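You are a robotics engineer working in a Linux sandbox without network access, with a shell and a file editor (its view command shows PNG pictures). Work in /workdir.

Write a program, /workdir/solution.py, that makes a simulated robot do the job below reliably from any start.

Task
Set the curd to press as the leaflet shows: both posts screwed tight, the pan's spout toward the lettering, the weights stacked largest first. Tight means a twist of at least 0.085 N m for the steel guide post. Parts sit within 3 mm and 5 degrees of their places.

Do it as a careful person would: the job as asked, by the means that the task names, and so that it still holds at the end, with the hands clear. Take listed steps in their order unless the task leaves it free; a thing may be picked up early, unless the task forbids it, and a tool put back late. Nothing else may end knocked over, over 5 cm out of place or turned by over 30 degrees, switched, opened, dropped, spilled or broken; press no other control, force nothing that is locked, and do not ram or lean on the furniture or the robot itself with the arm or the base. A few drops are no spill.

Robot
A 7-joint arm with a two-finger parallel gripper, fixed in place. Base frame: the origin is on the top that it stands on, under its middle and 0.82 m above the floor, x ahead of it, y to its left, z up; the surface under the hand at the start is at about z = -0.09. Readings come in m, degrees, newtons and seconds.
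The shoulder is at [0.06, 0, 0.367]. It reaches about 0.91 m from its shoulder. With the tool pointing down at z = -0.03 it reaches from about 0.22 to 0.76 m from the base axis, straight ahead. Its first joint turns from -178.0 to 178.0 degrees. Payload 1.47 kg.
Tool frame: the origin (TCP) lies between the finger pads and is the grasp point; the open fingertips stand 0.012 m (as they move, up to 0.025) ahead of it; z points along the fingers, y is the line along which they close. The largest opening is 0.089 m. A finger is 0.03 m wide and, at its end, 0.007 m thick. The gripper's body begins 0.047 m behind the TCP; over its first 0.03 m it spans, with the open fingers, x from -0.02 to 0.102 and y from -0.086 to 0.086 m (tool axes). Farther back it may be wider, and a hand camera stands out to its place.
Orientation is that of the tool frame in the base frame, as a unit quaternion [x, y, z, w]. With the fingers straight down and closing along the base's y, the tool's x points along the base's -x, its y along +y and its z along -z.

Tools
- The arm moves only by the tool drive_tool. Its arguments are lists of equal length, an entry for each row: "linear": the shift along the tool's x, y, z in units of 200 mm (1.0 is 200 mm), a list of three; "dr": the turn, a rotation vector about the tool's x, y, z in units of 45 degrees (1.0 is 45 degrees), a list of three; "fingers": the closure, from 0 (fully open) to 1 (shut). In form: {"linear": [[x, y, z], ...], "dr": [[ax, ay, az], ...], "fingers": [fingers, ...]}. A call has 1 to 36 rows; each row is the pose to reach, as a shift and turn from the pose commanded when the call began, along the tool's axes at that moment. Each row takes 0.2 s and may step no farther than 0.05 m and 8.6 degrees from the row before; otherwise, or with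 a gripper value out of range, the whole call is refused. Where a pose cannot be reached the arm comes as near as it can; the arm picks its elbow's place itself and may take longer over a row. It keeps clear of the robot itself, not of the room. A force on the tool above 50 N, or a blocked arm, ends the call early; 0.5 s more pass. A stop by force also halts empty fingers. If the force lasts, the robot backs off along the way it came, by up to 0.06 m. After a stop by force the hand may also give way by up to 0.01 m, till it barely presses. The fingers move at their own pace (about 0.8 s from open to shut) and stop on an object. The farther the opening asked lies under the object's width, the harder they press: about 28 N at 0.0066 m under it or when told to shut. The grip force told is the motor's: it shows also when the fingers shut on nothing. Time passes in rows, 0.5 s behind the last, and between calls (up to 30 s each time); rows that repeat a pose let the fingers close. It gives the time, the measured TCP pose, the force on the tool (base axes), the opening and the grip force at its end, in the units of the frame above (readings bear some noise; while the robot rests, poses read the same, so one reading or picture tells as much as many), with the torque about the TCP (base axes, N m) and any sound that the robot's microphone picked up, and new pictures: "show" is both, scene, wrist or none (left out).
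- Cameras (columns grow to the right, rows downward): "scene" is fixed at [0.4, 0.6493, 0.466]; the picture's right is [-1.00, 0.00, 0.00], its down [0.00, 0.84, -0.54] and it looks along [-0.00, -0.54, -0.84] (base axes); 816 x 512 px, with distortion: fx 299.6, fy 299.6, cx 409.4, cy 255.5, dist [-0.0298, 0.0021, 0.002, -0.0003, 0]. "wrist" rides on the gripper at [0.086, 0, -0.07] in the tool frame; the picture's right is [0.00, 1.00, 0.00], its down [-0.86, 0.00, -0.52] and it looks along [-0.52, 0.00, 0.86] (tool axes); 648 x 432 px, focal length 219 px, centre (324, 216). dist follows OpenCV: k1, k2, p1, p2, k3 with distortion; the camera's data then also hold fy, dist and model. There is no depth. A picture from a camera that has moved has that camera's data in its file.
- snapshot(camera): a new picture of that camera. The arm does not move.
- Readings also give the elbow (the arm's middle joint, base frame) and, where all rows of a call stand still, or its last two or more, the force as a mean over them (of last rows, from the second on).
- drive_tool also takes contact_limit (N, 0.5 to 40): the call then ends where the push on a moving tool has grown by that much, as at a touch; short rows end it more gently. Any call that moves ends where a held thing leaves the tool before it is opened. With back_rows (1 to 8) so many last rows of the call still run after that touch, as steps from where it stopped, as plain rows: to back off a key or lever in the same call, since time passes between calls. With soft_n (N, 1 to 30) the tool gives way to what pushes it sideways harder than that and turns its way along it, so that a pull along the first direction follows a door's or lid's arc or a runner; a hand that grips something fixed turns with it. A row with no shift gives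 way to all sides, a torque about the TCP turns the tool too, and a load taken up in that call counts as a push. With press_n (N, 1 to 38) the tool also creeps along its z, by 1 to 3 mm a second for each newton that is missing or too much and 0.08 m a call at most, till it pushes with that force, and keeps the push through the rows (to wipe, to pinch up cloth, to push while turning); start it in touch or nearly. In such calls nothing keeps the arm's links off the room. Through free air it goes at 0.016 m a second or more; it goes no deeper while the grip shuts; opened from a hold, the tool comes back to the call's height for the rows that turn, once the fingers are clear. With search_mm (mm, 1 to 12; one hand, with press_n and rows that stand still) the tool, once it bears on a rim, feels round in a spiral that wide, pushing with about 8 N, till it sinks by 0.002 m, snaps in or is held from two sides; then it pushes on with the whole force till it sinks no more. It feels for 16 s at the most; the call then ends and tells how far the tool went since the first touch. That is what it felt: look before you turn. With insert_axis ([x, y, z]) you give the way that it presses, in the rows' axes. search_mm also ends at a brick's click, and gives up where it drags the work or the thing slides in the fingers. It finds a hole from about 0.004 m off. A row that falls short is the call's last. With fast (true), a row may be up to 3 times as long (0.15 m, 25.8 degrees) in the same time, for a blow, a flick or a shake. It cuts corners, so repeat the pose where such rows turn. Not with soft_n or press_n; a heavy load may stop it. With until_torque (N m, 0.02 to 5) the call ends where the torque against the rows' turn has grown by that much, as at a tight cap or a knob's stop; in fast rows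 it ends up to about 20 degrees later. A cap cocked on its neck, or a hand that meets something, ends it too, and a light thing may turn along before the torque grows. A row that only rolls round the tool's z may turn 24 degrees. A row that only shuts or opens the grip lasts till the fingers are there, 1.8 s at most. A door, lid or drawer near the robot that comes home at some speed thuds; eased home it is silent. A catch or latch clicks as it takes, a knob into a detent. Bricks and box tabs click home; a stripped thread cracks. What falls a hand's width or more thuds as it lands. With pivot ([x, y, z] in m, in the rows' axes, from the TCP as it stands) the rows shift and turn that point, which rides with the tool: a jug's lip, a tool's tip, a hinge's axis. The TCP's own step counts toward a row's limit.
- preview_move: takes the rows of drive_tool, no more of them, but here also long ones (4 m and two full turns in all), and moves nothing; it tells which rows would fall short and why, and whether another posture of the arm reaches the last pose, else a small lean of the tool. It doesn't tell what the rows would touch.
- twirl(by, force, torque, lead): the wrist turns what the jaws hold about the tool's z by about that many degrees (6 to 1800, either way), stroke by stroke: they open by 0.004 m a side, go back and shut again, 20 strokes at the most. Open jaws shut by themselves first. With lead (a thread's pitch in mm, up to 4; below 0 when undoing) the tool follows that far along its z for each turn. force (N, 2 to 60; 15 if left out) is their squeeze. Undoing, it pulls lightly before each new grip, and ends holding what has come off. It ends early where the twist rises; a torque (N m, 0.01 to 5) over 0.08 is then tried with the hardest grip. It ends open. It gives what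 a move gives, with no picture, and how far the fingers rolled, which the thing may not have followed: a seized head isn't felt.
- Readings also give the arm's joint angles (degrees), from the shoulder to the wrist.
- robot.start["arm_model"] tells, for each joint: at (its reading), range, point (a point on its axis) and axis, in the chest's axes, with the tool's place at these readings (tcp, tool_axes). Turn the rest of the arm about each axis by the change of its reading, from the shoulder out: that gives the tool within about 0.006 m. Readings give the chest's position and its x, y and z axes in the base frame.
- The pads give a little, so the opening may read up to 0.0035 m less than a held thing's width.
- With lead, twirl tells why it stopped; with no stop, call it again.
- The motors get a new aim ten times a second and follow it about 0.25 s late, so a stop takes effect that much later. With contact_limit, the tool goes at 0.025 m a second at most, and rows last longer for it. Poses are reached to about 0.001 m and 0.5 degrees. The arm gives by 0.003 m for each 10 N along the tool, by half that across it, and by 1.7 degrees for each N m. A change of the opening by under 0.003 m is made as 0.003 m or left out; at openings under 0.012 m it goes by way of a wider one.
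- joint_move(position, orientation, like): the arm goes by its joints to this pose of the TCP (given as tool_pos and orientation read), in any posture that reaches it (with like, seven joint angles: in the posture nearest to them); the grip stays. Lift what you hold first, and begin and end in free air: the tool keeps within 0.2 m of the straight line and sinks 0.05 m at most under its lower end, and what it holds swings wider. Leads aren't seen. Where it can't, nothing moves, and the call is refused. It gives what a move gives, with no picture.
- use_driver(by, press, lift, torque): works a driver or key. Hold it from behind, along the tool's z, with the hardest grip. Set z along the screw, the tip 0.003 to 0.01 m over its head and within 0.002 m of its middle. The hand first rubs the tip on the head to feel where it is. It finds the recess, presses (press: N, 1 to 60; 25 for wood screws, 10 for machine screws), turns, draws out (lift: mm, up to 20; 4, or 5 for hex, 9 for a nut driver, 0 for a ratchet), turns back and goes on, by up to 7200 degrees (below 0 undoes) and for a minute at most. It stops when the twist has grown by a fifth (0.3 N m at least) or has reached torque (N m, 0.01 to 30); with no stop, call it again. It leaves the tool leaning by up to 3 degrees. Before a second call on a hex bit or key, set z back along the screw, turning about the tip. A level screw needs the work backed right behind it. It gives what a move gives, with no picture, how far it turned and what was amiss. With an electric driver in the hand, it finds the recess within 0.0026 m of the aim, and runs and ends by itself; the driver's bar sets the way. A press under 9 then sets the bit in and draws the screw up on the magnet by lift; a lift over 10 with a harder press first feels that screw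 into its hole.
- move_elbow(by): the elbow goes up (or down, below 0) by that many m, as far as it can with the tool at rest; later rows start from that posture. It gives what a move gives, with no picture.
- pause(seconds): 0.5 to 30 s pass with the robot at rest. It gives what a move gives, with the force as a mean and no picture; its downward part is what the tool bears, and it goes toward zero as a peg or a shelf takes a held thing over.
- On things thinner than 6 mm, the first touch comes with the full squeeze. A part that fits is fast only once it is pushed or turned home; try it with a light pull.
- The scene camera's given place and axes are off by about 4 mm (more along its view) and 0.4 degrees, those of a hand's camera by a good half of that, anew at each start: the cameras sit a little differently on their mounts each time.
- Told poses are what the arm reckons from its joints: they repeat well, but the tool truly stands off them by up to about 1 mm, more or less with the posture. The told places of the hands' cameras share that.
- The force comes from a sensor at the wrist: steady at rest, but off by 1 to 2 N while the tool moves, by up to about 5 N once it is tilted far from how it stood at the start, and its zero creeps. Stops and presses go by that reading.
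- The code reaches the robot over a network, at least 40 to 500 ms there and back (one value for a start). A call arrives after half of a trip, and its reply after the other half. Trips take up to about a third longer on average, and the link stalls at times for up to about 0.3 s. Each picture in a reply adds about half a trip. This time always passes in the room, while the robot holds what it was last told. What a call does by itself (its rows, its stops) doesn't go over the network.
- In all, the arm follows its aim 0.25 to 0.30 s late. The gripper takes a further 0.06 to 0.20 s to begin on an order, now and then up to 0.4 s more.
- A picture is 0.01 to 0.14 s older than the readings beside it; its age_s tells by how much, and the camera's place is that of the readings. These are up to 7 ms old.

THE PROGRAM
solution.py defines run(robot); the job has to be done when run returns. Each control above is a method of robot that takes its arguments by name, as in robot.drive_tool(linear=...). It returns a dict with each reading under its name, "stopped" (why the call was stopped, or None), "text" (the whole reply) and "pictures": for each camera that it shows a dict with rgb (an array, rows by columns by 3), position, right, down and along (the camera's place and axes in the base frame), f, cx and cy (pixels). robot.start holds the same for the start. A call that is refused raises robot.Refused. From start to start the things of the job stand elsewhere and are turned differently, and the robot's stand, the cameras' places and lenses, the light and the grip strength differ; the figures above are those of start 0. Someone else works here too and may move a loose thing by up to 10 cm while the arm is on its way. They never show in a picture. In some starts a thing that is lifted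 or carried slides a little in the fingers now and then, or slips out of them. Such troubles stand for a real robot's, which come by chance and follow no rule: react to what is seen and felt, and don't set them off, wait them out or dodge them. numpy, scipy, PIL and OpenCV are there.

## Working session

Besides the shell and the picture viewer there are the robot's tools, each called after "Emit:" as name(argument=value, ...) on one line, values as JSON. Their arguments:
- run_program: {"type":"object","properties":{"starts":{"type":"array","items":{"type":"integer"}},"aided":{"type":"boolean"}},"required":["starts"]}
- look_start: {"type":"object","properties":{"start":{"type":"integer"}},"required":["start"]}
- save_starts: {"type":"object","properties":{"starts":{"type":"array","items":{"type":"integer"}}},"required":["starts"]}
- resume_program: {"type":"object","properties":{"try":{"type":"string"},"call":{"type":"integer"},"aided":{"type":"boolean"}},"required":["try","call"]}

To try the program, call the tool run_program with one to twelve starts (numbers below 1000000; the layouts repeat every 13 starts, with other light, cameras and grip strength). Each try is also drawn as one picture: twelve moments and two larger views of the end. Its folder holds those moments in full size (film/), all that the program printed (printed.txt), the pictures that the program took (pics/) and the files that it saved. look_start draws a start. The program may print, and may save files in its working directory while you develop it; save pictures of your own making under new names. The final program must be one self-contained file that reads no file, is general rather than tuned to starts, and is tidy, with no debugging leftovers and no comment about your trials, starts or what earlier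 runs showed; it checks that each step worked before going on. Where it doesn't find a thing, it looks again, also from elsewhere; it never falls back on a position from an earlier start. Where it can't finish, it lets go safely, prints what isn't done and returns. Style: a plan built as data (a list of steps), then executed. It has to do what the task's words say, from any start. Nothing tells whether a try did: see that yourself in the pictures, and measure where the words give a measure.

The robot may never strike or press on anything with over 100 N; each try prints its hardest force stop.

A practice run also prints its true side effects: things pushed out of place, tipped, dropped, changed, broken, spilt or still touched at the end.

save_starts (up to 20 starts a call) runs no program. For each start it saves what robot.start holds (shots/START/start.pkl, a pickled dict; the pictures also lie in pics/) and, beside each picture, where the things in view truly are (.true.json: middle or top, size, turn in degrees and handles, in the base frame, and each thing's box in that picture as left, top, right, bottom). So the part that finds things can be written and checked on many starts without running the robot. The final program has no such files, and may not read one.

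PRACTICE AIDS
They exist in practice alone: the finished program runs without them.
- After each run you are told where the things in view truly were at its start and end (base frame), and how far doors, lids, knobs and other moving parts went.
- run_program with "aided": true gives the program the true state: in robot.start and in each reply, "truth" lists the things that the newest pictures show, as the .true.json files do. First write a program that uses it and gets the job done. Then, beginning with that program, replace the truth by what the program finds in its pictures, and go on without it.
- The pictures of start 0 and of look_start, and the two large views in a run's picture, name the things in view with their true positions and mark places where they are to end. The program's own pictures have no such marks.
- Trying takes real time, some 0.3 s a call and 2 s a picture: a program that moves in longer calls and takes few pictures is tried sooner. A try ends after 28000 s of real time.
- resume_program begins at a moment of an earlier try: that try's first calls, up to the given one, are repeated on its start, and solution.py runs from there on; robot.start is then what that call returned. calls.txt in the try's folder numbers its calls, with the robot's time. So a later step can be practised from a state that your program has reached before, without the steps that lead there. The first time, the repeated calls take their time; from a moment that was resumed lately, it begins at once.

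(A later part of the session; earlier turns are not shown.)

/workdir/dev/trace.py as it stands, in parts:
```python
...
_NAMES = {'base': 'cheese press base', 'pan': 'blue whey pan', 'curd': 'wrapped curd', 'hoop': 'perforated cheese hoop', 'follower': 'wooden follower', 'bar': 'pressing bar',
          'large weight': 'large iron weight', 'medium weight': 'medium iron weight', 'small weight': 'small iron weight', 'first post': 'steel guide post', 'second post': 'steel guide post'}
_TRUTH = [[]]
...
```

```bash
cd /workdir; for d in runs/026_*; do echo "== $d"; grep -E "INJECT|seek|inspect|hollow|choose_grasp|SLID|lower: |^place|^tighten|attempt|NONE|Error" $d/trace.txt | sed 's/ \[[0-9.]*s\]$//; s/  */ /g; s/first post/P1/; s/second post/P2/' | grep -v "slipped out" | uniq | cut -c1-105 | head -${N:-13}; done
```

```text
== runs/026_start59
 route: NONE margin 0.008
 choose_grasp: P1 r 0.516 tilt 0 at [ -0. 0. 142.] yaw 42
INJECT drop of P1 from 77 mm at 0.05 m/s
 87.8 drive attempt/back_off p [370. 407.7 179.4] miss [0.2 0.3 0.3] F [-0.2, -0.3, 0.0] w 28.4 g 0.1 
 attempt: place P1 try 1 NOT DONE t=88
 seek: P1 4 views 0.71 at [355. 422.5 -89.9] leeway 0 err [-1. 0.5 0.1] lean 0.0/0
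 choose_grasp: P1 r 0.515 tilt 0 at [ -0. 0. 142.] yaw 5
 130.4 drive attempt/back_off p [354.7 422. 147.5] miss [-0.5 -0.5 0.4] F [0.3, -0.1, -0.3] w 28.0 g 0.0 
 attempt: place P1 try 2 NOT DONE t=130
 seek: P1 4 views 0.73 at [354.3 422.2 -89.8] leeway 0 err [-0.7 0.3 0.2] lean 0.1/0
 choose_grasp: P1 r 0.515 tilt 0 at [ 0. 0. 142.] yaw 5
 lower: True above 0.1
 183.2 drive attempt/place p [525.8 241.2 84.3] miss [-0.1 -0.1 -0.1] F [0.3, -0.7, 0.2] w 28.4 g 0.0 
== runs/026_start62
 choose_grasp: P1 r 0.425 tilt 0 at [ 0. 0. 142.] yaw -55
INJECT drop of P1 from 104 mm at 0.06 m/s
 96.9 drive attempt/back_off p [237.8 384.7 208.1] miss [-0.1 0.1 0.4] F [0.6, -0.2, 0.0] w 28.4 g 0.1 
 attempt: place P1 try 1 NOT DONE t=97
 seek: P1 4 views 0.16 at [403.9 498.1 -88.6] leeway 0 err [256.9 84. -6.6] lean 0.0/0
 seek: P1 8 views 0.15 at [773.2 22.6 -82.4] leeway 6 err [ 621.4 -388. -0.6] lean 4.2/0
 route: NONE margin 0.008
 seek: P1 10 views 0.19 at [ 321.6 -390.5 -40.5] leeway 6 err [ 230.5 -747.4 -35.6] lean 87.9/0
place P1: it was not found again
 209.2 drive attempt/back_off p [441.2 1.5 291.7] miss [ 1.3 -0.1 0.3] F [0.3, 0.0, 0.2] w 88.8 g 0.0 
 attempt: place P1 try 2 NOT DONE t=209
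 seek: P1 4 views 0.12 at [414.1 502.7 -62.4] leeway 6 err [260. 84.5 19.2] lean 5.9/0
 seek: P1 8 views 0.15 at [764.9 26.2 -86.2] leeway 6 err [ 615.7 -380.9 -4.6] lean 5.2/0
== runs/026_start66
 choose_grasp: P1 r 0.469 tilt 0 at [ -0. -0. 142.] yaw 37
INJECT drop of P1 from 77 mm at 0.07 m/s
 93.5 drive attempt/back_off p [402.6 324.3 179.4] miss [ 0. -0.4 0. ] F [0.3, 0.0, -0.5] w 28.6 g 0.0 
 attempt: place P1 try 1 NOT DONE t=94
 seek: P1 4 views 0.70 at [382.8 349.1 -89.3] leeway 0 err [-0.2 0.1 0.7] lean 0.0/0
 choose_grasp: P1 r 0.476 tilt 0 at [ -0. -0. 142.] yaw -2
 lower: True above -0.1
 148.9 drive attempt/place p [585.7 114.6 85.1] miss [0.5 0.1 0.3] F [-0.2, -0.2, -0.2] w 28.6 g 0.0 
 attempt: place P1 try 2 done t=151
 152.3 drive attempt/tighten p [585.5 114.7 152.3] miss [ 0.3 0.2 -0.1] F [0.2, -0.3, -0.2] w 28.6 g 0.0 
 153.8 drive attempt/tighten p [585.5 115.1 135.1] miss [ 0.4 0.3 -0. ] F [0.0, -0.3, -0.2] w 28.6 g 0.1 
 157.2 drive attempt/tighten p [585.8 115.2 85.2] miss [0.7 0.4 0.1] F [0.0, -0.2, -0.2] w 28.6 g 0.1 
 254.5 drive attempt/tighten p [585.2 115.1 81.4] miss [0. 0. 0.] F [0.2, -0.2, -0.4] w 28.6 g 0.1 
== runs/026_start70
 choose_grasp: P1 r 0.371 tilt 0 at [ 0. -0. 142.] yaw 1
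INJECT drop of P1 from 78 mm at 0.05 m/s
 95.5 drive attempt/back_off p [189. 342.4 180.2] miss [ 0.2 -0.1 -0. ] F [-0.1, 0.3, -0.1] w 28.6 g 0.1 
 attempt: place P1 try 1 NOT DONE t=96
 seek: P1 4 views 0.29 at [179.1 328.2 -76.5] leeway 6 err [ 9.5 -14.6 -7. ] lean 6.5/14
 seek: P1 8 views 0.44 at [-408.5 -79.7 -47.7] leeway 6 err [-529.2 -370.9 -56.7] lean 89.2/14
 route: NONE margin 0.008
 hollow: 0.00 (8 views)
 inspect: P1 True err [-522. -362.3 -53.8] lean 85.2/14
 choose_grasp: P1 r 0.466 tilt 45 at [ 0. 19.4 107.4] yaw 36
 route: NONE margin 0.008
place P1: there is no clear way
 173.6 drive attempt/back_off p [520.2 351.3 291.2] miss [-0.6 -0.7 0.6] F [-0.5, 2.0, -0.2] w 36.7 g 0.1
== runs/026_start74
 choose_grasp: P1 r 0.585 tilt 0 at [ -0. 0. 142.] yaw 37
INJECT drop of P1 from 78 mm at 0.04 m/s
 93.1 drive attempt/back_off p [474. 397.6 181.7] miss [0. 0.5 0.3] F [-0.1, 0.0, -0.1] w 28.5 g 0.2 
 attempt: place P1 try 1 NOT DONE t=93
 seek: P1 4 views 0.61 at [550.4 562.3 -81. ] leeway 0 err [-0.4 0.5 1. ] lean 90.0/90
 hollow: 0.00 (1 views)
 hollow: 0.98 (1 views)
 inspect: P1 True err [-0.3 0.4 -0.1] lean 88.9/90
 choose_grasp: P1 r 0.590 tilt 90 at [ -0. -20.7 88. ] yaw 13
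 lower: True above -0.2
 attempt: place P1 try 2 NOT DONE t=214
 seek: P1 4 views 0.54 at [443.1 556.2 -81.1] leeway 0 err [-0.9 0.4 0.9] lean 90.0/90
 hollow: 0.19 (2 views)
== runs/026_start75
 choose_grasp: P1 r 0.426 tilt 0 at [ -0. -0. 142.] yaw -55
INJECT drop of P1 from 107 mm at 0.06 m/s
 104.9 drive attempt/back_off p [351. 372.2 210.9] miss [0.1 0.3 0.8] F [-0.2, -0.3, -0.2] w 28.5 g 0.0 
 attempt: place P1 try 1 NOT DONE t=105
 seek: P1 4 views 0.63 at [321.3 391.4 -90.6] leeway 0 err [-0.7 0.4 -0.6] lean 0.0/0
 choose_grasp: P1 r 0.471 tilt 0 at [ 0. -0. 142.] yaw 4
 lower: True above -0.7
 166.1 drive attempt/place p [575.9 227.3 83.3] miss [0.5 0.1 0.2] F [0.1, -0.2, -0.3] w 28.5 g 0.0 
 attempt: place P1 try 2 done t=168
 170.3 drive attempt/tighten p [576.1 227.2 151.3] miss [0.7 0. 0.2] F [-0.4, -0.5, -0.6] w 28.5 g 0.1 
 172.2 drive attempt/tighten p [575.7 227.1 134. ] miss [-0.1 -0. -0.2] F [-0.1, -0.7, -0.2] w 28.5 g 0.2
 175.7 drive attempt/tighten p [576.6 227.4 84.2] miss [0.8 0.3 0. ] F [-0.1, 0.2, -0.1] w 28.5 g 0.1 
 272.9 drive attempt/tighten p [575.3 227.8 79.5] miss [ 0. -0.1 -0.1] F [0.1, -0.1, -0.1] w 28.5 g 0.0 
== runs/026_start76
 choose_grasp: P1 r 0.587 tilt 0 at [ 0. -0. 142.] yaw -48
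INJECT drop of P1 from 77 mm at 0.07 m/s
 111.7 drive attempt/back_off p [491.9 322.9 179.6] miss [-0.3 0.4 -0.1] F [-0.3, 0.1, 0.0] w 28.3 g 0.1 
 attempt: place P1 try 1 NOT DONE t=112
 seek: P1 4 views 0.72 at [475.6 359.1 -89.5] leeway 0 err [0.6 0.1 0.5] lean 0.0/0
 choose_grasp: P1 r 0.549 tilt 0 at [ 0. 0. 142.] yaw 4
 in_fingers: P1 0.55 hold [ -0.2 -1.3 153.4] [-0.1 0.4] err [ 0.8 -0.9 35.8] lean 0.3/0 SLID
 159.1 drive attempt/back_off p [475.9 358.8 147.4] miss [-0.3 -0.5 -1.5] F [-0.3, 0.1, 0.0] w 27.9 g 0.0
 attempt: place P1 try 2 NOT DONE t=159
 seek: P1 4 views 0.77 at [475.1 359.4 -89.5] leeway 0 err [ 0.1 -0.6 0.5] lean 0.0/0
 choose_grasp: P1 r 0.549 tilt 0 at [ -0. 0. 142.] yaw 4
 lower: True above -0.7
 216.5 drive attempt/place p [537.4 213.3 84.1] miss [0.8 1.2 0. ] F [-0.2, 0.1, 0.2] w 28.3 g 0.0 
== runs/026_start77
 choose_grasp: P1 r 0.711 tilt 0 at [ -0. 0. 142.] yaw -10
INJECT drop of P1 from 92 mm at 0.07 m/s
 98.8 drive attempt/back_off p [ 679.9 -172.6 283.4] miss [0.2 0.3 0.4] F [0.1, 0.0, -0.4] w 28.5 g 0.1 
 attempt: place P1 try 1 NOT DONE t=99
 seek: P1 4 views 0.47 at [818.9 -45.4 5.7] leeway 6 err [ 0.8 -7.1 -1.4] lean 89.4/90
 hollow: 0.00 (1 views)
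 hollow: -0.31 (1 views)
 inspect: P1 True err [ 0.7 -8.2 -0.3] lean 87.3/90
place P1: there is no way to grasp it
 166.0 drive attempt/back_off p [ 706. -255.8 278.1] miss [ 0.1 -0. -0.7] F [-0.3, 0.1, -0.1] w 88.5 g 0.
 attempt: place P1 try 2 NOT DONE t=166
 seek: P1 4 views 0.44 at [817.8 -42.7 4.8] leeway 6 err [-2.6 -2.3 -0.3] lean 87.9/90
 hollow: 0.00 (1 views)
```

```bash
cd /workdir && ls && cat build.sh && wc -l src/*
```

```text
build.sh
dev
pics
py.sh
runs
shots
solution.py
src
start0
#!/bin/bash
cd /workdir; cat src/[0-9][0-9]_*.py > solution.py
for f in "$@"; do cat dev/$f.py >> solution.py; done
python3 -m py_compile solution.py && rm -rf __pycache__
  150 src/10_geometry.py
  161 src/20_shapes.py
   94 src/30_arm.py
  309 src/40_vision.py
  297 src/50_bench.py
  212 src/60_hand.py
  551 src/70_job.py
 1774 total
```

```bash
cd /workdir && cat src/70_job.py
```

```text
# ---------------------------------------------------------------- the job

@dataclass(frozen=True)
class Step:
    """An action on a part, after which its foot is at x and z on the base, in millimetres.

    It slides down by entry before it sits, centred on the part that is named as its guide.
    """
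    action: str
    part: str
    x: float
    z: float
    entry: float = 0
    guide: str = None

    @property
    def lift(self):
        return (self.entry + 30) * MM


PLAN = [
    Step("place", "first post", x=STUDS[0], z=32, entry=7),
    Step("tighten", "first post", x=STUDS[0], z=27),
    Step("place", "second post", x=STUDS[1], z=32, entry=7),
    Step("tighten", "second post", x=STUDS[1], z=27),
    Step("place", "pan", x=0, z=20.3, entry=4.5),
    Step("place", "curd", x=0, z=30.1, entry=3.5),
    Step("place", "hoop", x=0, z=25.2, entry=46, guide="curd"),
    Step("place", "follower", x=0, z=69.3, entry=25.5, guide="hoop"),
    Step("place", "bar", x=0, z=125.6, entry=61),
    Step("place", "large weight", x=0, z=141.5, entry=85, guide="bar"),
    Step("place", "medium weight", x=0, z=169.1, entry=57.5, guide="bar"),
    Step("place", "small weight", x=0, z=192.4, entry=34, guide="bar"),
]

TRIES = 10
HOVER = 35 * MM
TIGHT, PITCH, THREAD = 0.14, 1.25, 1100  # N m; mm; degrees that a post turns at the least before it is down
TILTS = np.array([0, 5, 10, 16, 22, 28, 36, 45, 54, 68, 90]) * DEG
NUDGES = np.array([(0, 0, 0)] * 3 + [(1.2, 0, 0), (-0.6, 1, 0), (-0.6, -1, 0)]) * MM


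class Job:
    def __init__(self, robot):
        self.bench = Bench(robot.start)
        self.hand = Hand(robot, self.bench)
        self.arm, self.things, self.base = self.hand.arm, self.bench.things, self.bench.base
        self.done, self.tries = set(), Counter()

    # ------------------------------------------------------------ finding

    def views_from(self, poses):
        views = []
        for pose in poses:
            try:
                self.hand.travel(pose)
                views.append(self.hand.look())
            except Trouble:
                continue
        return views

    def overview(self, bearing, turns):
        """Views of the near and the far part of the table, from above the leaflets."""
        return self.views_from(
            Pose(self.arm.at_polar(bearing + turn_ * DEG, distance, self.bench.level + 0.33),
                 pointing_down(bearing + turn_ * DEG, tilt * DEG))
            for k, turn_ in enumerate(turns) for distance, tilt in [(0.38, 5), (0.58, 28)][::1 if k % 2 else -1])

    def close_view(self, target, yaw, tilt):
        """A view of target from as near as there is room for, if any."""
        R, skin, obstacles = pointing_down(yaw, tilt), self.hand.skin(self.hand.width), self.bench.obstacles()
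        poses = [Pose(target - R @ (CAMERA + distance * SIGHT), R) for distance in (0.19, 0.22, 0.25, 0.29, 0.34)]
        return self.views_from([p for p in poses if self.hand.cost(p, skin, obstacles, 0.02) < np.inf][:1])

    def find_base(self):
        hand, bench = self.hand, self.bench
        hand.rise(0.1)
        with suppress(Trouble):
            hand.unroll()
        bearing, z, views = self.arm.polar(hand.pose.p)[0], hand.pose.p[2], []
        centre = self.arm.at_polar(bearing, 0.4, z)
        for turns in ((0, -25, 25), (55, 85), (-55, -85)):
            views += self.views_from(Pose(self.arm.at_polar(bearing + a * DEG, 0.5, z), pointing_down(bearing + a * DEG, 20 * DEG))
                                     for a in turns)
            if len(views) < 2:
                continue
            level, bench.table = find_table(views, centre, z - 0.25)
            scan = Scan(views, Grid(centre, 0.7, 4 * MM), level, bench.table)
            poses = [fit(views, BASE, pose, spread(10, 10, 0.1, 5), (6, 4, 3, 2, 2)) for pose in scan.candidates(BASE, 4)]
            merit, pose = max(((bench.merit(self.base, pose, views), pose) for pose in poses), key=mark, default=(0, None))
            if merit > 0.45:
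                self.base.pose, bench.level = pose, pose.p[2]
                return
        raise Trouble("the base was not found")

    def calibrate(self, views):
        """Correct the camera's mount and the table's height on the base."""
        pose = fit(views, BASE, self.base.pose, spread(10, 10, 0.05, 5), (8, 6, 4, 3, 3, 2, 2, 2),
                   self.bench.solids(self.base), self.bench.mount)
        self.base.pose, self.bench.level = upright(pose.p, pose.yaw), pose.p[2]

    def find_things(self):
        bench, views = self.bench, []
        bearing, centre = self.arm.polar(self.base.pose.p)[0], self.base.pose.p
        posts, leaflets = bench.all_of(POST), bench.all_of(LEAFLET)
        missing = [t for t in self.things.values() if t not in posts + leaflets + [self.base]]
        for turns in ((-35, 0, 35), (70, 18, -18, -70)):
            views += self.overview(bearing, turns)
            self.calibrate(views)
            for leaflet in leaflets:
                leaflet.pose = None
            unseen = bench.search(leaflets, views, centre, 0.75, 0.34)
            missing = bench.search(missing, views, centre, 0.6)
            if all(thing.shape is COASTER for thing in missing) and unseen != leaflets:
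                break
        if any(thing.shape is not COASTER for thing in missing):
            raise Trouble("not found: " + ", ".join(thing.name for thing in missing))
        for post, hole in zip(posts, bench.rack_holes()):
            post.pose = hole
        known = bench.solids(*leaflets)
        bench.relief = Relief(views, Grid(centre, 0.7, 6 * MM), bench.level, bench.table, known)
        return views

    def study_base(self, views):
        """Measure the base from all round, and turn its frame so that the lettering faces its -y."""
        sides = {}
        for side in (-1, 1):
            outward = self.base.pose.yaw + side * np.pi / 2
            sides[side] = []
            for aside, tilt in ((-35, -15), (35, -15), (-50, 0), (50, 0), (0, 0), (-65, -15), (65, -15)):
                if len(sides[side]) < 2:
                    face = self.base.pose.place([0, side * 0.04, 0.02])
                    sides[side] += self.close_view(face, outward + aside * DEG, tilt * DEG)
        close = sides[-1] + sides[1] + self.close_view(self.base.pose.p, self.arm.polar(self.base.pose.p)[0], 25 * DEG)
        self.calibrate(close + views)
        marks = {side: [m for m in (lettering(v, self.base.pose, side) for v in sides[side]) if m is not None] for side in sides}
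        marks = {side: np.mean(marks[side]) if marks[side] else 0.1 for side in sides}
        if abs(marks[1] - marks[-1]) < 0.04:
            raise Trouble("the lettering was not found")
        if marks[1] > marks[-1]:
            self.base.pose = upright(self.base.pose.p, self.base.pose.yaw + np.pi)

    def survey(self):
        self.find_base()
        views = self.find_things()
        self.study_base(views)
        parts = [thing for thing in self.things.values() if thing.grip]
        for part in parts:
            part.pose = fit(views, part.shape, part.pose, part.leeway, (3, 2, 2), self.bench.solids(part))
        self.bench.first_views = [view.without(s for part in parts for s in part.form.solids) for view in views]

    def sight(self, thing, views):
        """Bring a loose part's pose up to date. Tells whether the views show it."""
        if thing.shape is not POST and not self.bench.search([thing], views, thing.pose.p, 0.17):
            return True
        merit, pose = self.bench.refine(thing, thing.pose, views, thing.leeway)
        if merit > FAINT:
            thing.pose = pose
        return merit > FAINT

    def find_again(self, thing, hints):
        """Look for a lost part, first about where it was lost and then all over the table."""
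        bench, bearing, views = self.bench, self.arm.polar(thing.lost)[0], []
        self.hand.open(OPEN)
        for turns, half, least in (((-10, 10), 0.28, 0.38), ((32, -32), 0.6, 0.33), ((-65, 65), 0.8, 0.25)):
            views += self.overview(bearing, turns)
            if thing.shape is POST:
                bench.search([bench.rack], views, bench.rack.pose.p, 0.2)
                hints = hints[:1] + bench.rack_holes()
            merit, pose, leeway = bench.seek(thing, views, thing.lost, half, hints)
            if merit > least:
                thing.pose, lost, thing.lost = pose, thing.lost, None
                if leeway is ON_TABLE and not pose.fallen or self.inspect(thing, views):
                    return
                thing.lost = lost
        raise Trouble("it was not found again")

    def inspect(self, thing, views):
        """Measure a part that lies or leans from beyond both its ends, and find a post's foot by its hole.

        Tells whether the part is there.
        """
        near = []
        for end in thing.shape.ends(thing.pose):
            outward = np.arctan2(-end.R[1, 2], -end.R[0, 2])
            near += next(filter(None, (self.close_view(end.p, outward + a * DEG, 0) for a in (35, -35, 0, 60, -60))), [])
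        leeway = LENGTHWISE if thing.shape is POST else ANYHOW
        merit, thing.pose = self.bench.refine(thing, thing.pose, near + views[-4:], leeway, (60, 24, 10))
        if thing.shape is POST and thing.pose.fallen:
            thing.pose = max(POST.ends(thing.pose), key=lambda end: self.bench.hollow(near or views, end))
        return merit > FAINT

    def find_press(self):
        """Look for the base about where it was."""
        bench, old = self.bench, self.base.pose
        views = self.overview(self.arm.polar(old.p)[0], (-15, 15))
        found = Scan(views, Grid(old.p, 0.2, self.base.cell), bench.level, bench.table).candidates(BASE, 4)
        if not bench.follow_press(views, [old] + [BASE.like(pose, old) for pose in found]):
            raise Trouble("the press was not found again")

    def regard(self):
        """Measure how the part sits in the fingers. Returns the view, if it shows the part."""
        hand, view = self.hand, self.hand.look()
        merit, hold = self.bench.in_fingers(hand.held, hand.hold, view, hand.width)
        if merit < 0.25:
            return None
        hand.hold = hold
        return view

    def seated(self, step, views):
        """Whether the views show the step's part in its place. If so, its seat is noted."""
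        bench, thing = self.bench, self.things[step.part]
        press = bench.follow_press(views, [self.base.pose], thing.form.solids)
        if not press:
            return False
        others, place = bench.solids(thing), upright(np.array([step.x, 0, step.z]) * MM)
        start = upright(np.r_[thing.pose.p[:2], press.p[2] + place.p[2]], thing.pose.yaw)
        pose = fit(views, thing.shape, start, spread(2, 0.5, 0.5, 2), (6, 4, 3, 2, 2), others)
        seat = press.inverse() @ pose
        if agreement(views, thing.shape.at(pose), bench.table, others)[0] < 0.35 \
                or not close(thing.shape.like(seat, place), place, 2.5, 3.5):
            return False
        thing.pose, thing.seat = pose, seat
        return True

    def check(self, step, views=()):
        """Whether the step's part is in its place; where the given views leave doubt, it is looked at from elsewhere."""
        middle = self.things[step.part].form.middle
        for aside in (0, -40, 40):
            views = views or self.close_view(middle, self.arm.polar(middle)[0] + aside * DEG, 0)
            if views and self.seated(step, views):
                return True
            views = ()
        return False

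    # ------------------------------------------------------------ planning

    def goals(self, step):
        """The poses at which the step's part may be let go."""
        place = np.array([step.x, 0, step.z]) * MM
        if step.guide:
            guide = self.things[step.guide]
            mouth = guide.seat.place([0, 0, (step.z + step.entry) * MM - guide.seat.p[2]])
            place[:2] = mouth[:2] * (0.6 if guide.grip.opening else 1)
        return self.things[step.part].shape.turns(self.base.pose @ upright(place))

    def free_spots(self, thing, rest):
        """Some spots of bare table with room for a part, well within reach; the roomy and near ones first."""
        bench, bearings = self.bench, self.arm.polar(self.base.pose.p)[0] + np.arange(-80, 81, 1.5) * DEG
        spots = np.array([self.arm.at_polar(bearing, distance, bench.level)
                          for distance in np.arange(0.27, 0.69, 0.01) for bearing in bearings])
        room = np.min([bench.relief.room(spots)] + [s.distance(spots) for s in bench.solids(thing) + STAND], axis=0)
        room -= thing.shape.at(rest).radius
        merit = np.minimum(room, 0.08 if thing.pose.fallen else 0.04) - 0.05 * np.linalg.norm(spots - thing.pose.p, axis=1)
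        chosen = []
        for spot in spots[room > 0][np.argsort(-merit[room > 0])]:
            if len(chosen) < 7 and all(np.linalg.norm(spot - other) > 0.1 for other in chosen):
                chosen.append(spot)
        return chosen

    def stagings(self, step):
        """Sets of poses on bare table from which the step's part can go on: upright, or else lying more handily.

        A fallen post is not stood up.
        """
        thing = self.things[step.part]
        for rest in thing.rests()[thing.shape is POST:] if thing.pose.fallen else thing.rests()[:1]:
            for spot in self.free_spots(thing, rest):
                standing = [upright(spot, yaw * DEG) for yaw in range(0, 360, 15)]
                if rest.fallen:
                    onward = (self.goals(step), step.lift) if thing.shape is POST else (standing, HOVER)
                    lying = [upright(spot, self.arm.polar(spot)[0] - yaw * DEG) @ rest for yaw in range(0, 181, 15)]
                    yield [turned for pose in lying if self.best_grasp(thing, pose, *onward)[0] < 30
                           for turned in thing.shape.turns(pose)]
                else:
                    yield standing

    def best_goal(self, thing, grasp, goals, lift, least, costs):
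        """The cheapest goal for a part held by this grasp, after its cost. Costs keeps those of tool poses."""
        best = np.inf, None
        for goal in goals:
            tool = goal @ grasp
            key = tuple(np.round(np.r_[tool.p, tool.R.ravel()], 3))
            if key not in costs:
                costs[key] = np.inf
                if tool.R[2, 2] < -0.3 and abs(tool.R[2, 1]) < 0.3 and self.arm.can_rise(tool, lift):
                    skin = self.hand.skin(thing.grip.parting - 2 * MM)
                    costs[key] = slant(tool) + self.hand.cost(tool, skin, self.bench.obstacles(thing), least)
            best = min(best, (costs[key], goal), key=mark)
        return best

    def best_grasp(self, thing, pose, goals, lift):
        """A tool pose in the part's frame that fits both at pose and at one of the goals, after its cost."""
        skin, obstacles = self.hand.skin(thing.grip.approach), self.bench.obstacles(thing) + thing.shape.at(pose).solids
        best, costs = (np.inf, None), {}
        grasps = [entry for tilt in np.r_[TILTS, -TILTS[1:]] for entry in thing.grip.grasps(tilt, pose, self.bench.level)]
        for cost, grasp in sorted(grasps, key=mark) if goals else ():
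            tool = pose @ grasp
            if cost < best[0]:
                cost += self.hand.cost(tool, skin, obstacles, 1 * MM)
            if cost < best[0] and self.arm.can_rise(tool, 0.05):
                cost += self.best_goal(thing, grasp, goals, lift, 1.5 * MM, costs)[0]
                best = min(best, (cost, grasp), key=mark)
        return best

    def choose_grasp(self, step):
        """A grasp that fits one of the step's goals or else a staging. A fallen part is taken by its handier end."""
        thing = self.things[step.part]
        ends = thing.shape.ends(thing.pose) if thing.reversible and thing.pose.fallen else [thing.pose]
        direct = [(self.goals(step), step.lift)] * thing.ready
        for goals, lift in chain(direct, zip(self.stagings(step), repeat(HOVER))):
            found = [(*self.best_grasp(thing, pose, goals, lift), pose) for pose in ends]
            _, grasp, thing.pose = min(found, key=mark)
            if grasp:
                return grasp
        thing.lost = thing.pose.p
        raise Trouble("there is no way to grasp it")

    # ------------------------------------------------------------ handling

    def reach_for(self, thing, grasp):
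        """Bring the open fingers round a part by eye. Tells whether it stayed where it was."""
        hand, planned = self.hand, thing.pose
        hand.open(thing.grip.approach)
        hand.travel(hand.raised(planned @ grasp, (planned @ grasp).p[2] + 0.09))
        for above in (0.04, 0):
            if not self.sight(thing, [hand.look()]):
                thing.lost = thing.pose.p
                raise Trouble("it is not where it was")
            thing.pose = thing.shape.like(thing.pose, planned)
            if not close(thing.pose, planned, 12, 10):
                return False
            if not hand.slide((thing.pose @ grasp).shifted(above * UP), step=4 * MM, contact_limit=5):
                raise hand.shun(thing.pose @ grasp, "the fingers did not get round it")
        return True

    def take(self, step):
        """Pick the step's part up. Tells whether it hangs as it was taken.

        A fallen part may swing down in the fingers, so it is lifted by stages till it is still.
        """
        hand, thing = self.hand, self.things[step.part]
        for _ in range(4):
            grasp = self.choose_grasp(step)
            if self.reach_for(thing, grasp):
                break
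        else:
            raise Trouble("it does not stay put")
        hand.jaws(thing.grip.opening * MM)
        if hand.empty or abs(hand.width / MM - thing.grip.shut) > min(4, 0.7 * thing.grip.shut):
            hand.jaws(thing.grip.approach)
            raise hand.shun(hand.pose, "the fingers did not close on it")
        hand.held, hand.hold = thing, grasp.inverse()
        for _ in range(5 if thing.pose.fallen else 1):
            hold, start = hand.hold, hand.aim
            loose = thing.pose.fallen or self.bench.stands(thing)
            hand.rise(0.045 if loose else max(step.lift - 0.02, 0.045), step=5 * MM, contact_limit=12)
            if "force" in hand.stopped:
                hand.slide(start, step=3 * MM)
                hand.release()
                raise Trouble("it does not come up")
            if self.regard() and close(hand.hold, hold, 6, 5):
                return True
        return False

    def carry(self, goals, lift):
        """Take the held part to lift over the best of the goals. Returns that goal; None if none fits the way it is held."""
        hand = self.hand
        for _ in range(4):
            hold = hand.hold
            _, goal = self.best_goal(hand.held, hold.inverse(), goals, lift, 0.5 * MM, {})
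            if not goal:
                return None
            for stop in hand.stops((goal @ hold.inverse()).shifted(lift * UP)):
                hand.go(stop)
                self.regard()
                if not close(hand.hold, hold, 4, 3):
                    break
            else:
                return goal
        raise Trouble("it keeps sliding in the fingers")

    def align(self, place, offset):
        """Steer the held part by eye to an offset from a place on the base. Returns that place; None if the part slid."""
        hand, hold = self.hand, self.hand.hold
        for _ in range(4):
            view = self.regard()
            if not view or not close(hand.hold, hold, 4, 3):
                return None
            press = self.bench.follow_press([view], [self.base.pose], hand.held.shape.at(view.tool @ hand.hold).solids)
            if not press:
                self.find_press()
                return None
            over = (press @ place @ hand.hold.inverse()).shifted(offset)
            settled = close(over, hand.pose, 3, 2)
            hand.slide(over, step=4 * MM, contact_limit=5)
            if settled:
                return press @ place
        return None

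    def lower(self, z, slack):
        """Lower the held part till it bears. Tells whether its foot is then near height z; if not, it is lifted again."""
        hand = self.hand

        def above():
            return (hand.pose @ hand.hold).p[2] - z

        start, near = above(), slack + 1.5 * MM
        for _ in range(5):
            before = above()
            for level, step in ((max(start - 0.009, near), 1.2 * MM), (near, 4 * MM), (-near - MM, 0.7 * MM)):
                if above() > level + MM and not hand.rise(level - above(), step=step, contact_limit=3):
                    break
            if above() < slack or above() > before - MM:
                break
        if -slack - MM < above() < slack:
            return True
        hand.rise(start + 0.004 - above(), step=5 * MM, contact_limit=12)
        return False

    def insert(self, step):
        """Bring the held part over its place by eye, then lower it by feel. Tells whether it went in."""
        for nudge in NUDGES:
            goal = self.carry(self.goals(step), step.lift)
            if not goal:
                return False
            goal = self.align(self.base.pose.inverse() @ goal, nudge + (step.entry + 4) * MM * UP)
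            if goal and self.lower(goal.p[2], 2.5 * MM):
                return True
        return False

    def put_down(self, step, places=()):
        """Set the held part at one of the places, or else on bare table."""
        hand, thing = self.hand, self.hand.held
        goal = next(filter(None, (self.carry(goals, HOVER) for goals in chain([places], self.stagings(step)))), None)
        if not goal:
            raise Trouble("it cannot be put down")
        if not self.lower(goal.p[2], 20 * MM):
            raise Trouble("it does not come to rest")
        thing.pose, thing.lost = goal, goal.p if goal.fallen else None
        hand.release()
        hand.rise(0.05)

    def withdraw(self, thing):
        """Lift the open fingers off a part. Returns the view from there."""
        self.hand.rise(max(thing.form.edges[:, 2].max() + 0.05 - self.hand.pose.p[2], 0.04))
        return [self.hand.look()]

    # ------------------------------------------------------------ the actions; each tells whether its step is done

    def place(self, step):
        hand, thing = self.hand, self.things[step.part]
        if thing.lost is not None:
            goal = self.goals(step)[0]
            self.find_again(thing, [goal])
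            if close(thing.shape.like(thing.pose, goal), goal, 5, 8) and self.check(step):
                return True
        if not hand.held and not self.take(step) and self.bench.stands(thing):
            self.put_down(step, [thing.pose])
            return False
        if not (thing.ready and self.insert(step)):
            self.put_down(step)
            return False
        thing.pose = hand.pose @ hand.hold
        hand.release()
        if not self.check(step, self.withdraw(thing)):
            thing.lost = thing.pose.p
            raise Trouble("it does not sit right")
        return True

    def screw(self):
        """Turn what the fingers are round till it is tight. Where it binds early, it is backed off once and run in anew."""
        hand, rolled, backed = self.hand, 0, False
        for _ in range(5):
            hand.call("twirl", by=1800, force=15, torque=TIGHT, lead=PITCH)
            rolled += hand.reading["fingers rolled"]
            slip = re.search(r"too hard.* about ([\d.]+) N m", hand.stopped)
            if "torque asked for" in hand.stopped or slip and float(slip[1]) >= 0.1:
                if rolled > THREAD or backed:
                    return True
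                backed = True
                hand.call("twirl", by=-200, force=30, lead=-PITCH)
        return False

    def tighten(self, step):
        hand, post = self.hand, self.things[step.part]
        axis = upright(np.r_[post.pose.place(0.15 * UP)[:2], post.pose.p[2]])
        skin, obstacles = hand.skin(post.grip.parting), self.bench.obstacles(post)
        tool = min((axis @ grasp for _, grasp in post.grip.grasps(0, axis, self.bench.level)),
                   key=lambda pose: hand.cost(pose, skin, obstacles, 1 * MM))
        hand.open(post.grip.parting)
        hand.travel(tool.shifted(0.05 * UP))
        if not hand.slide(tool, step=4 * MM, contact_limit=5):
            raise Trouble("the fingers did not get round it")
        tight = self.screw()
        hand.jaws(post.grip.parting)
        post.seat = upright(np.r_[post.seat.p[:2], step.z * MM])
        if not self.check(step, self.withdraw(post)):
            if not tight:
                post.seat, post.lost = None, post.pose.p
            raise Trouble("it does not stand on its stud")
        return tight

    # ------------------------------------------------------------ working through the plan

    @property
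    def left(self):
        return [step for step in PLAN if step not in self.done or not self.things[step.part].seat]

    def attempt(self, step):
        self.tries[step] += 1
        try:
            if getattr(self, step.action)(step):
                self.done.add(step)
        except FAILURES as trouble:
            print(f"{step.action} {step.part}: {trouble}")
            self.back_off()

    def back_off(self):
        with suppress(Trouble):
            if self.hand.pose.p[2] < self.bench.level + 0.35:
                self.hand.rise(0.05, step=5 * MM, contact_limit=12)

    def let_go(self):
        """Leave what is held on the table or, failing that, on what lies below it."""
        hand = self.hand
        for _ in range(2):
            with suppress(*FAILURES):
                if hand.held:
                    self.put_down(self.left[0])
        with suppress(Trouble):
            if hand.held:
                hand.rise(self.bench.level - hand.pose.p[2], step=3 * MM, contact_limit=3)
                hand.release()
        self.back_off()


def run(robot):
    job = Job(robot)
    try:
        job.survey()
    except FAILURES as trouble:
        print(f"survey: {trouble}")
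    else:
        while job.left and job.tries[job.left[0]] < TRIES:
            job.attempt(job.left[0])
    job.let_go()
    if job.left:
        print("Not done: " + ", ".join(f"{step.action} {step.part}" for step in job.left))
```

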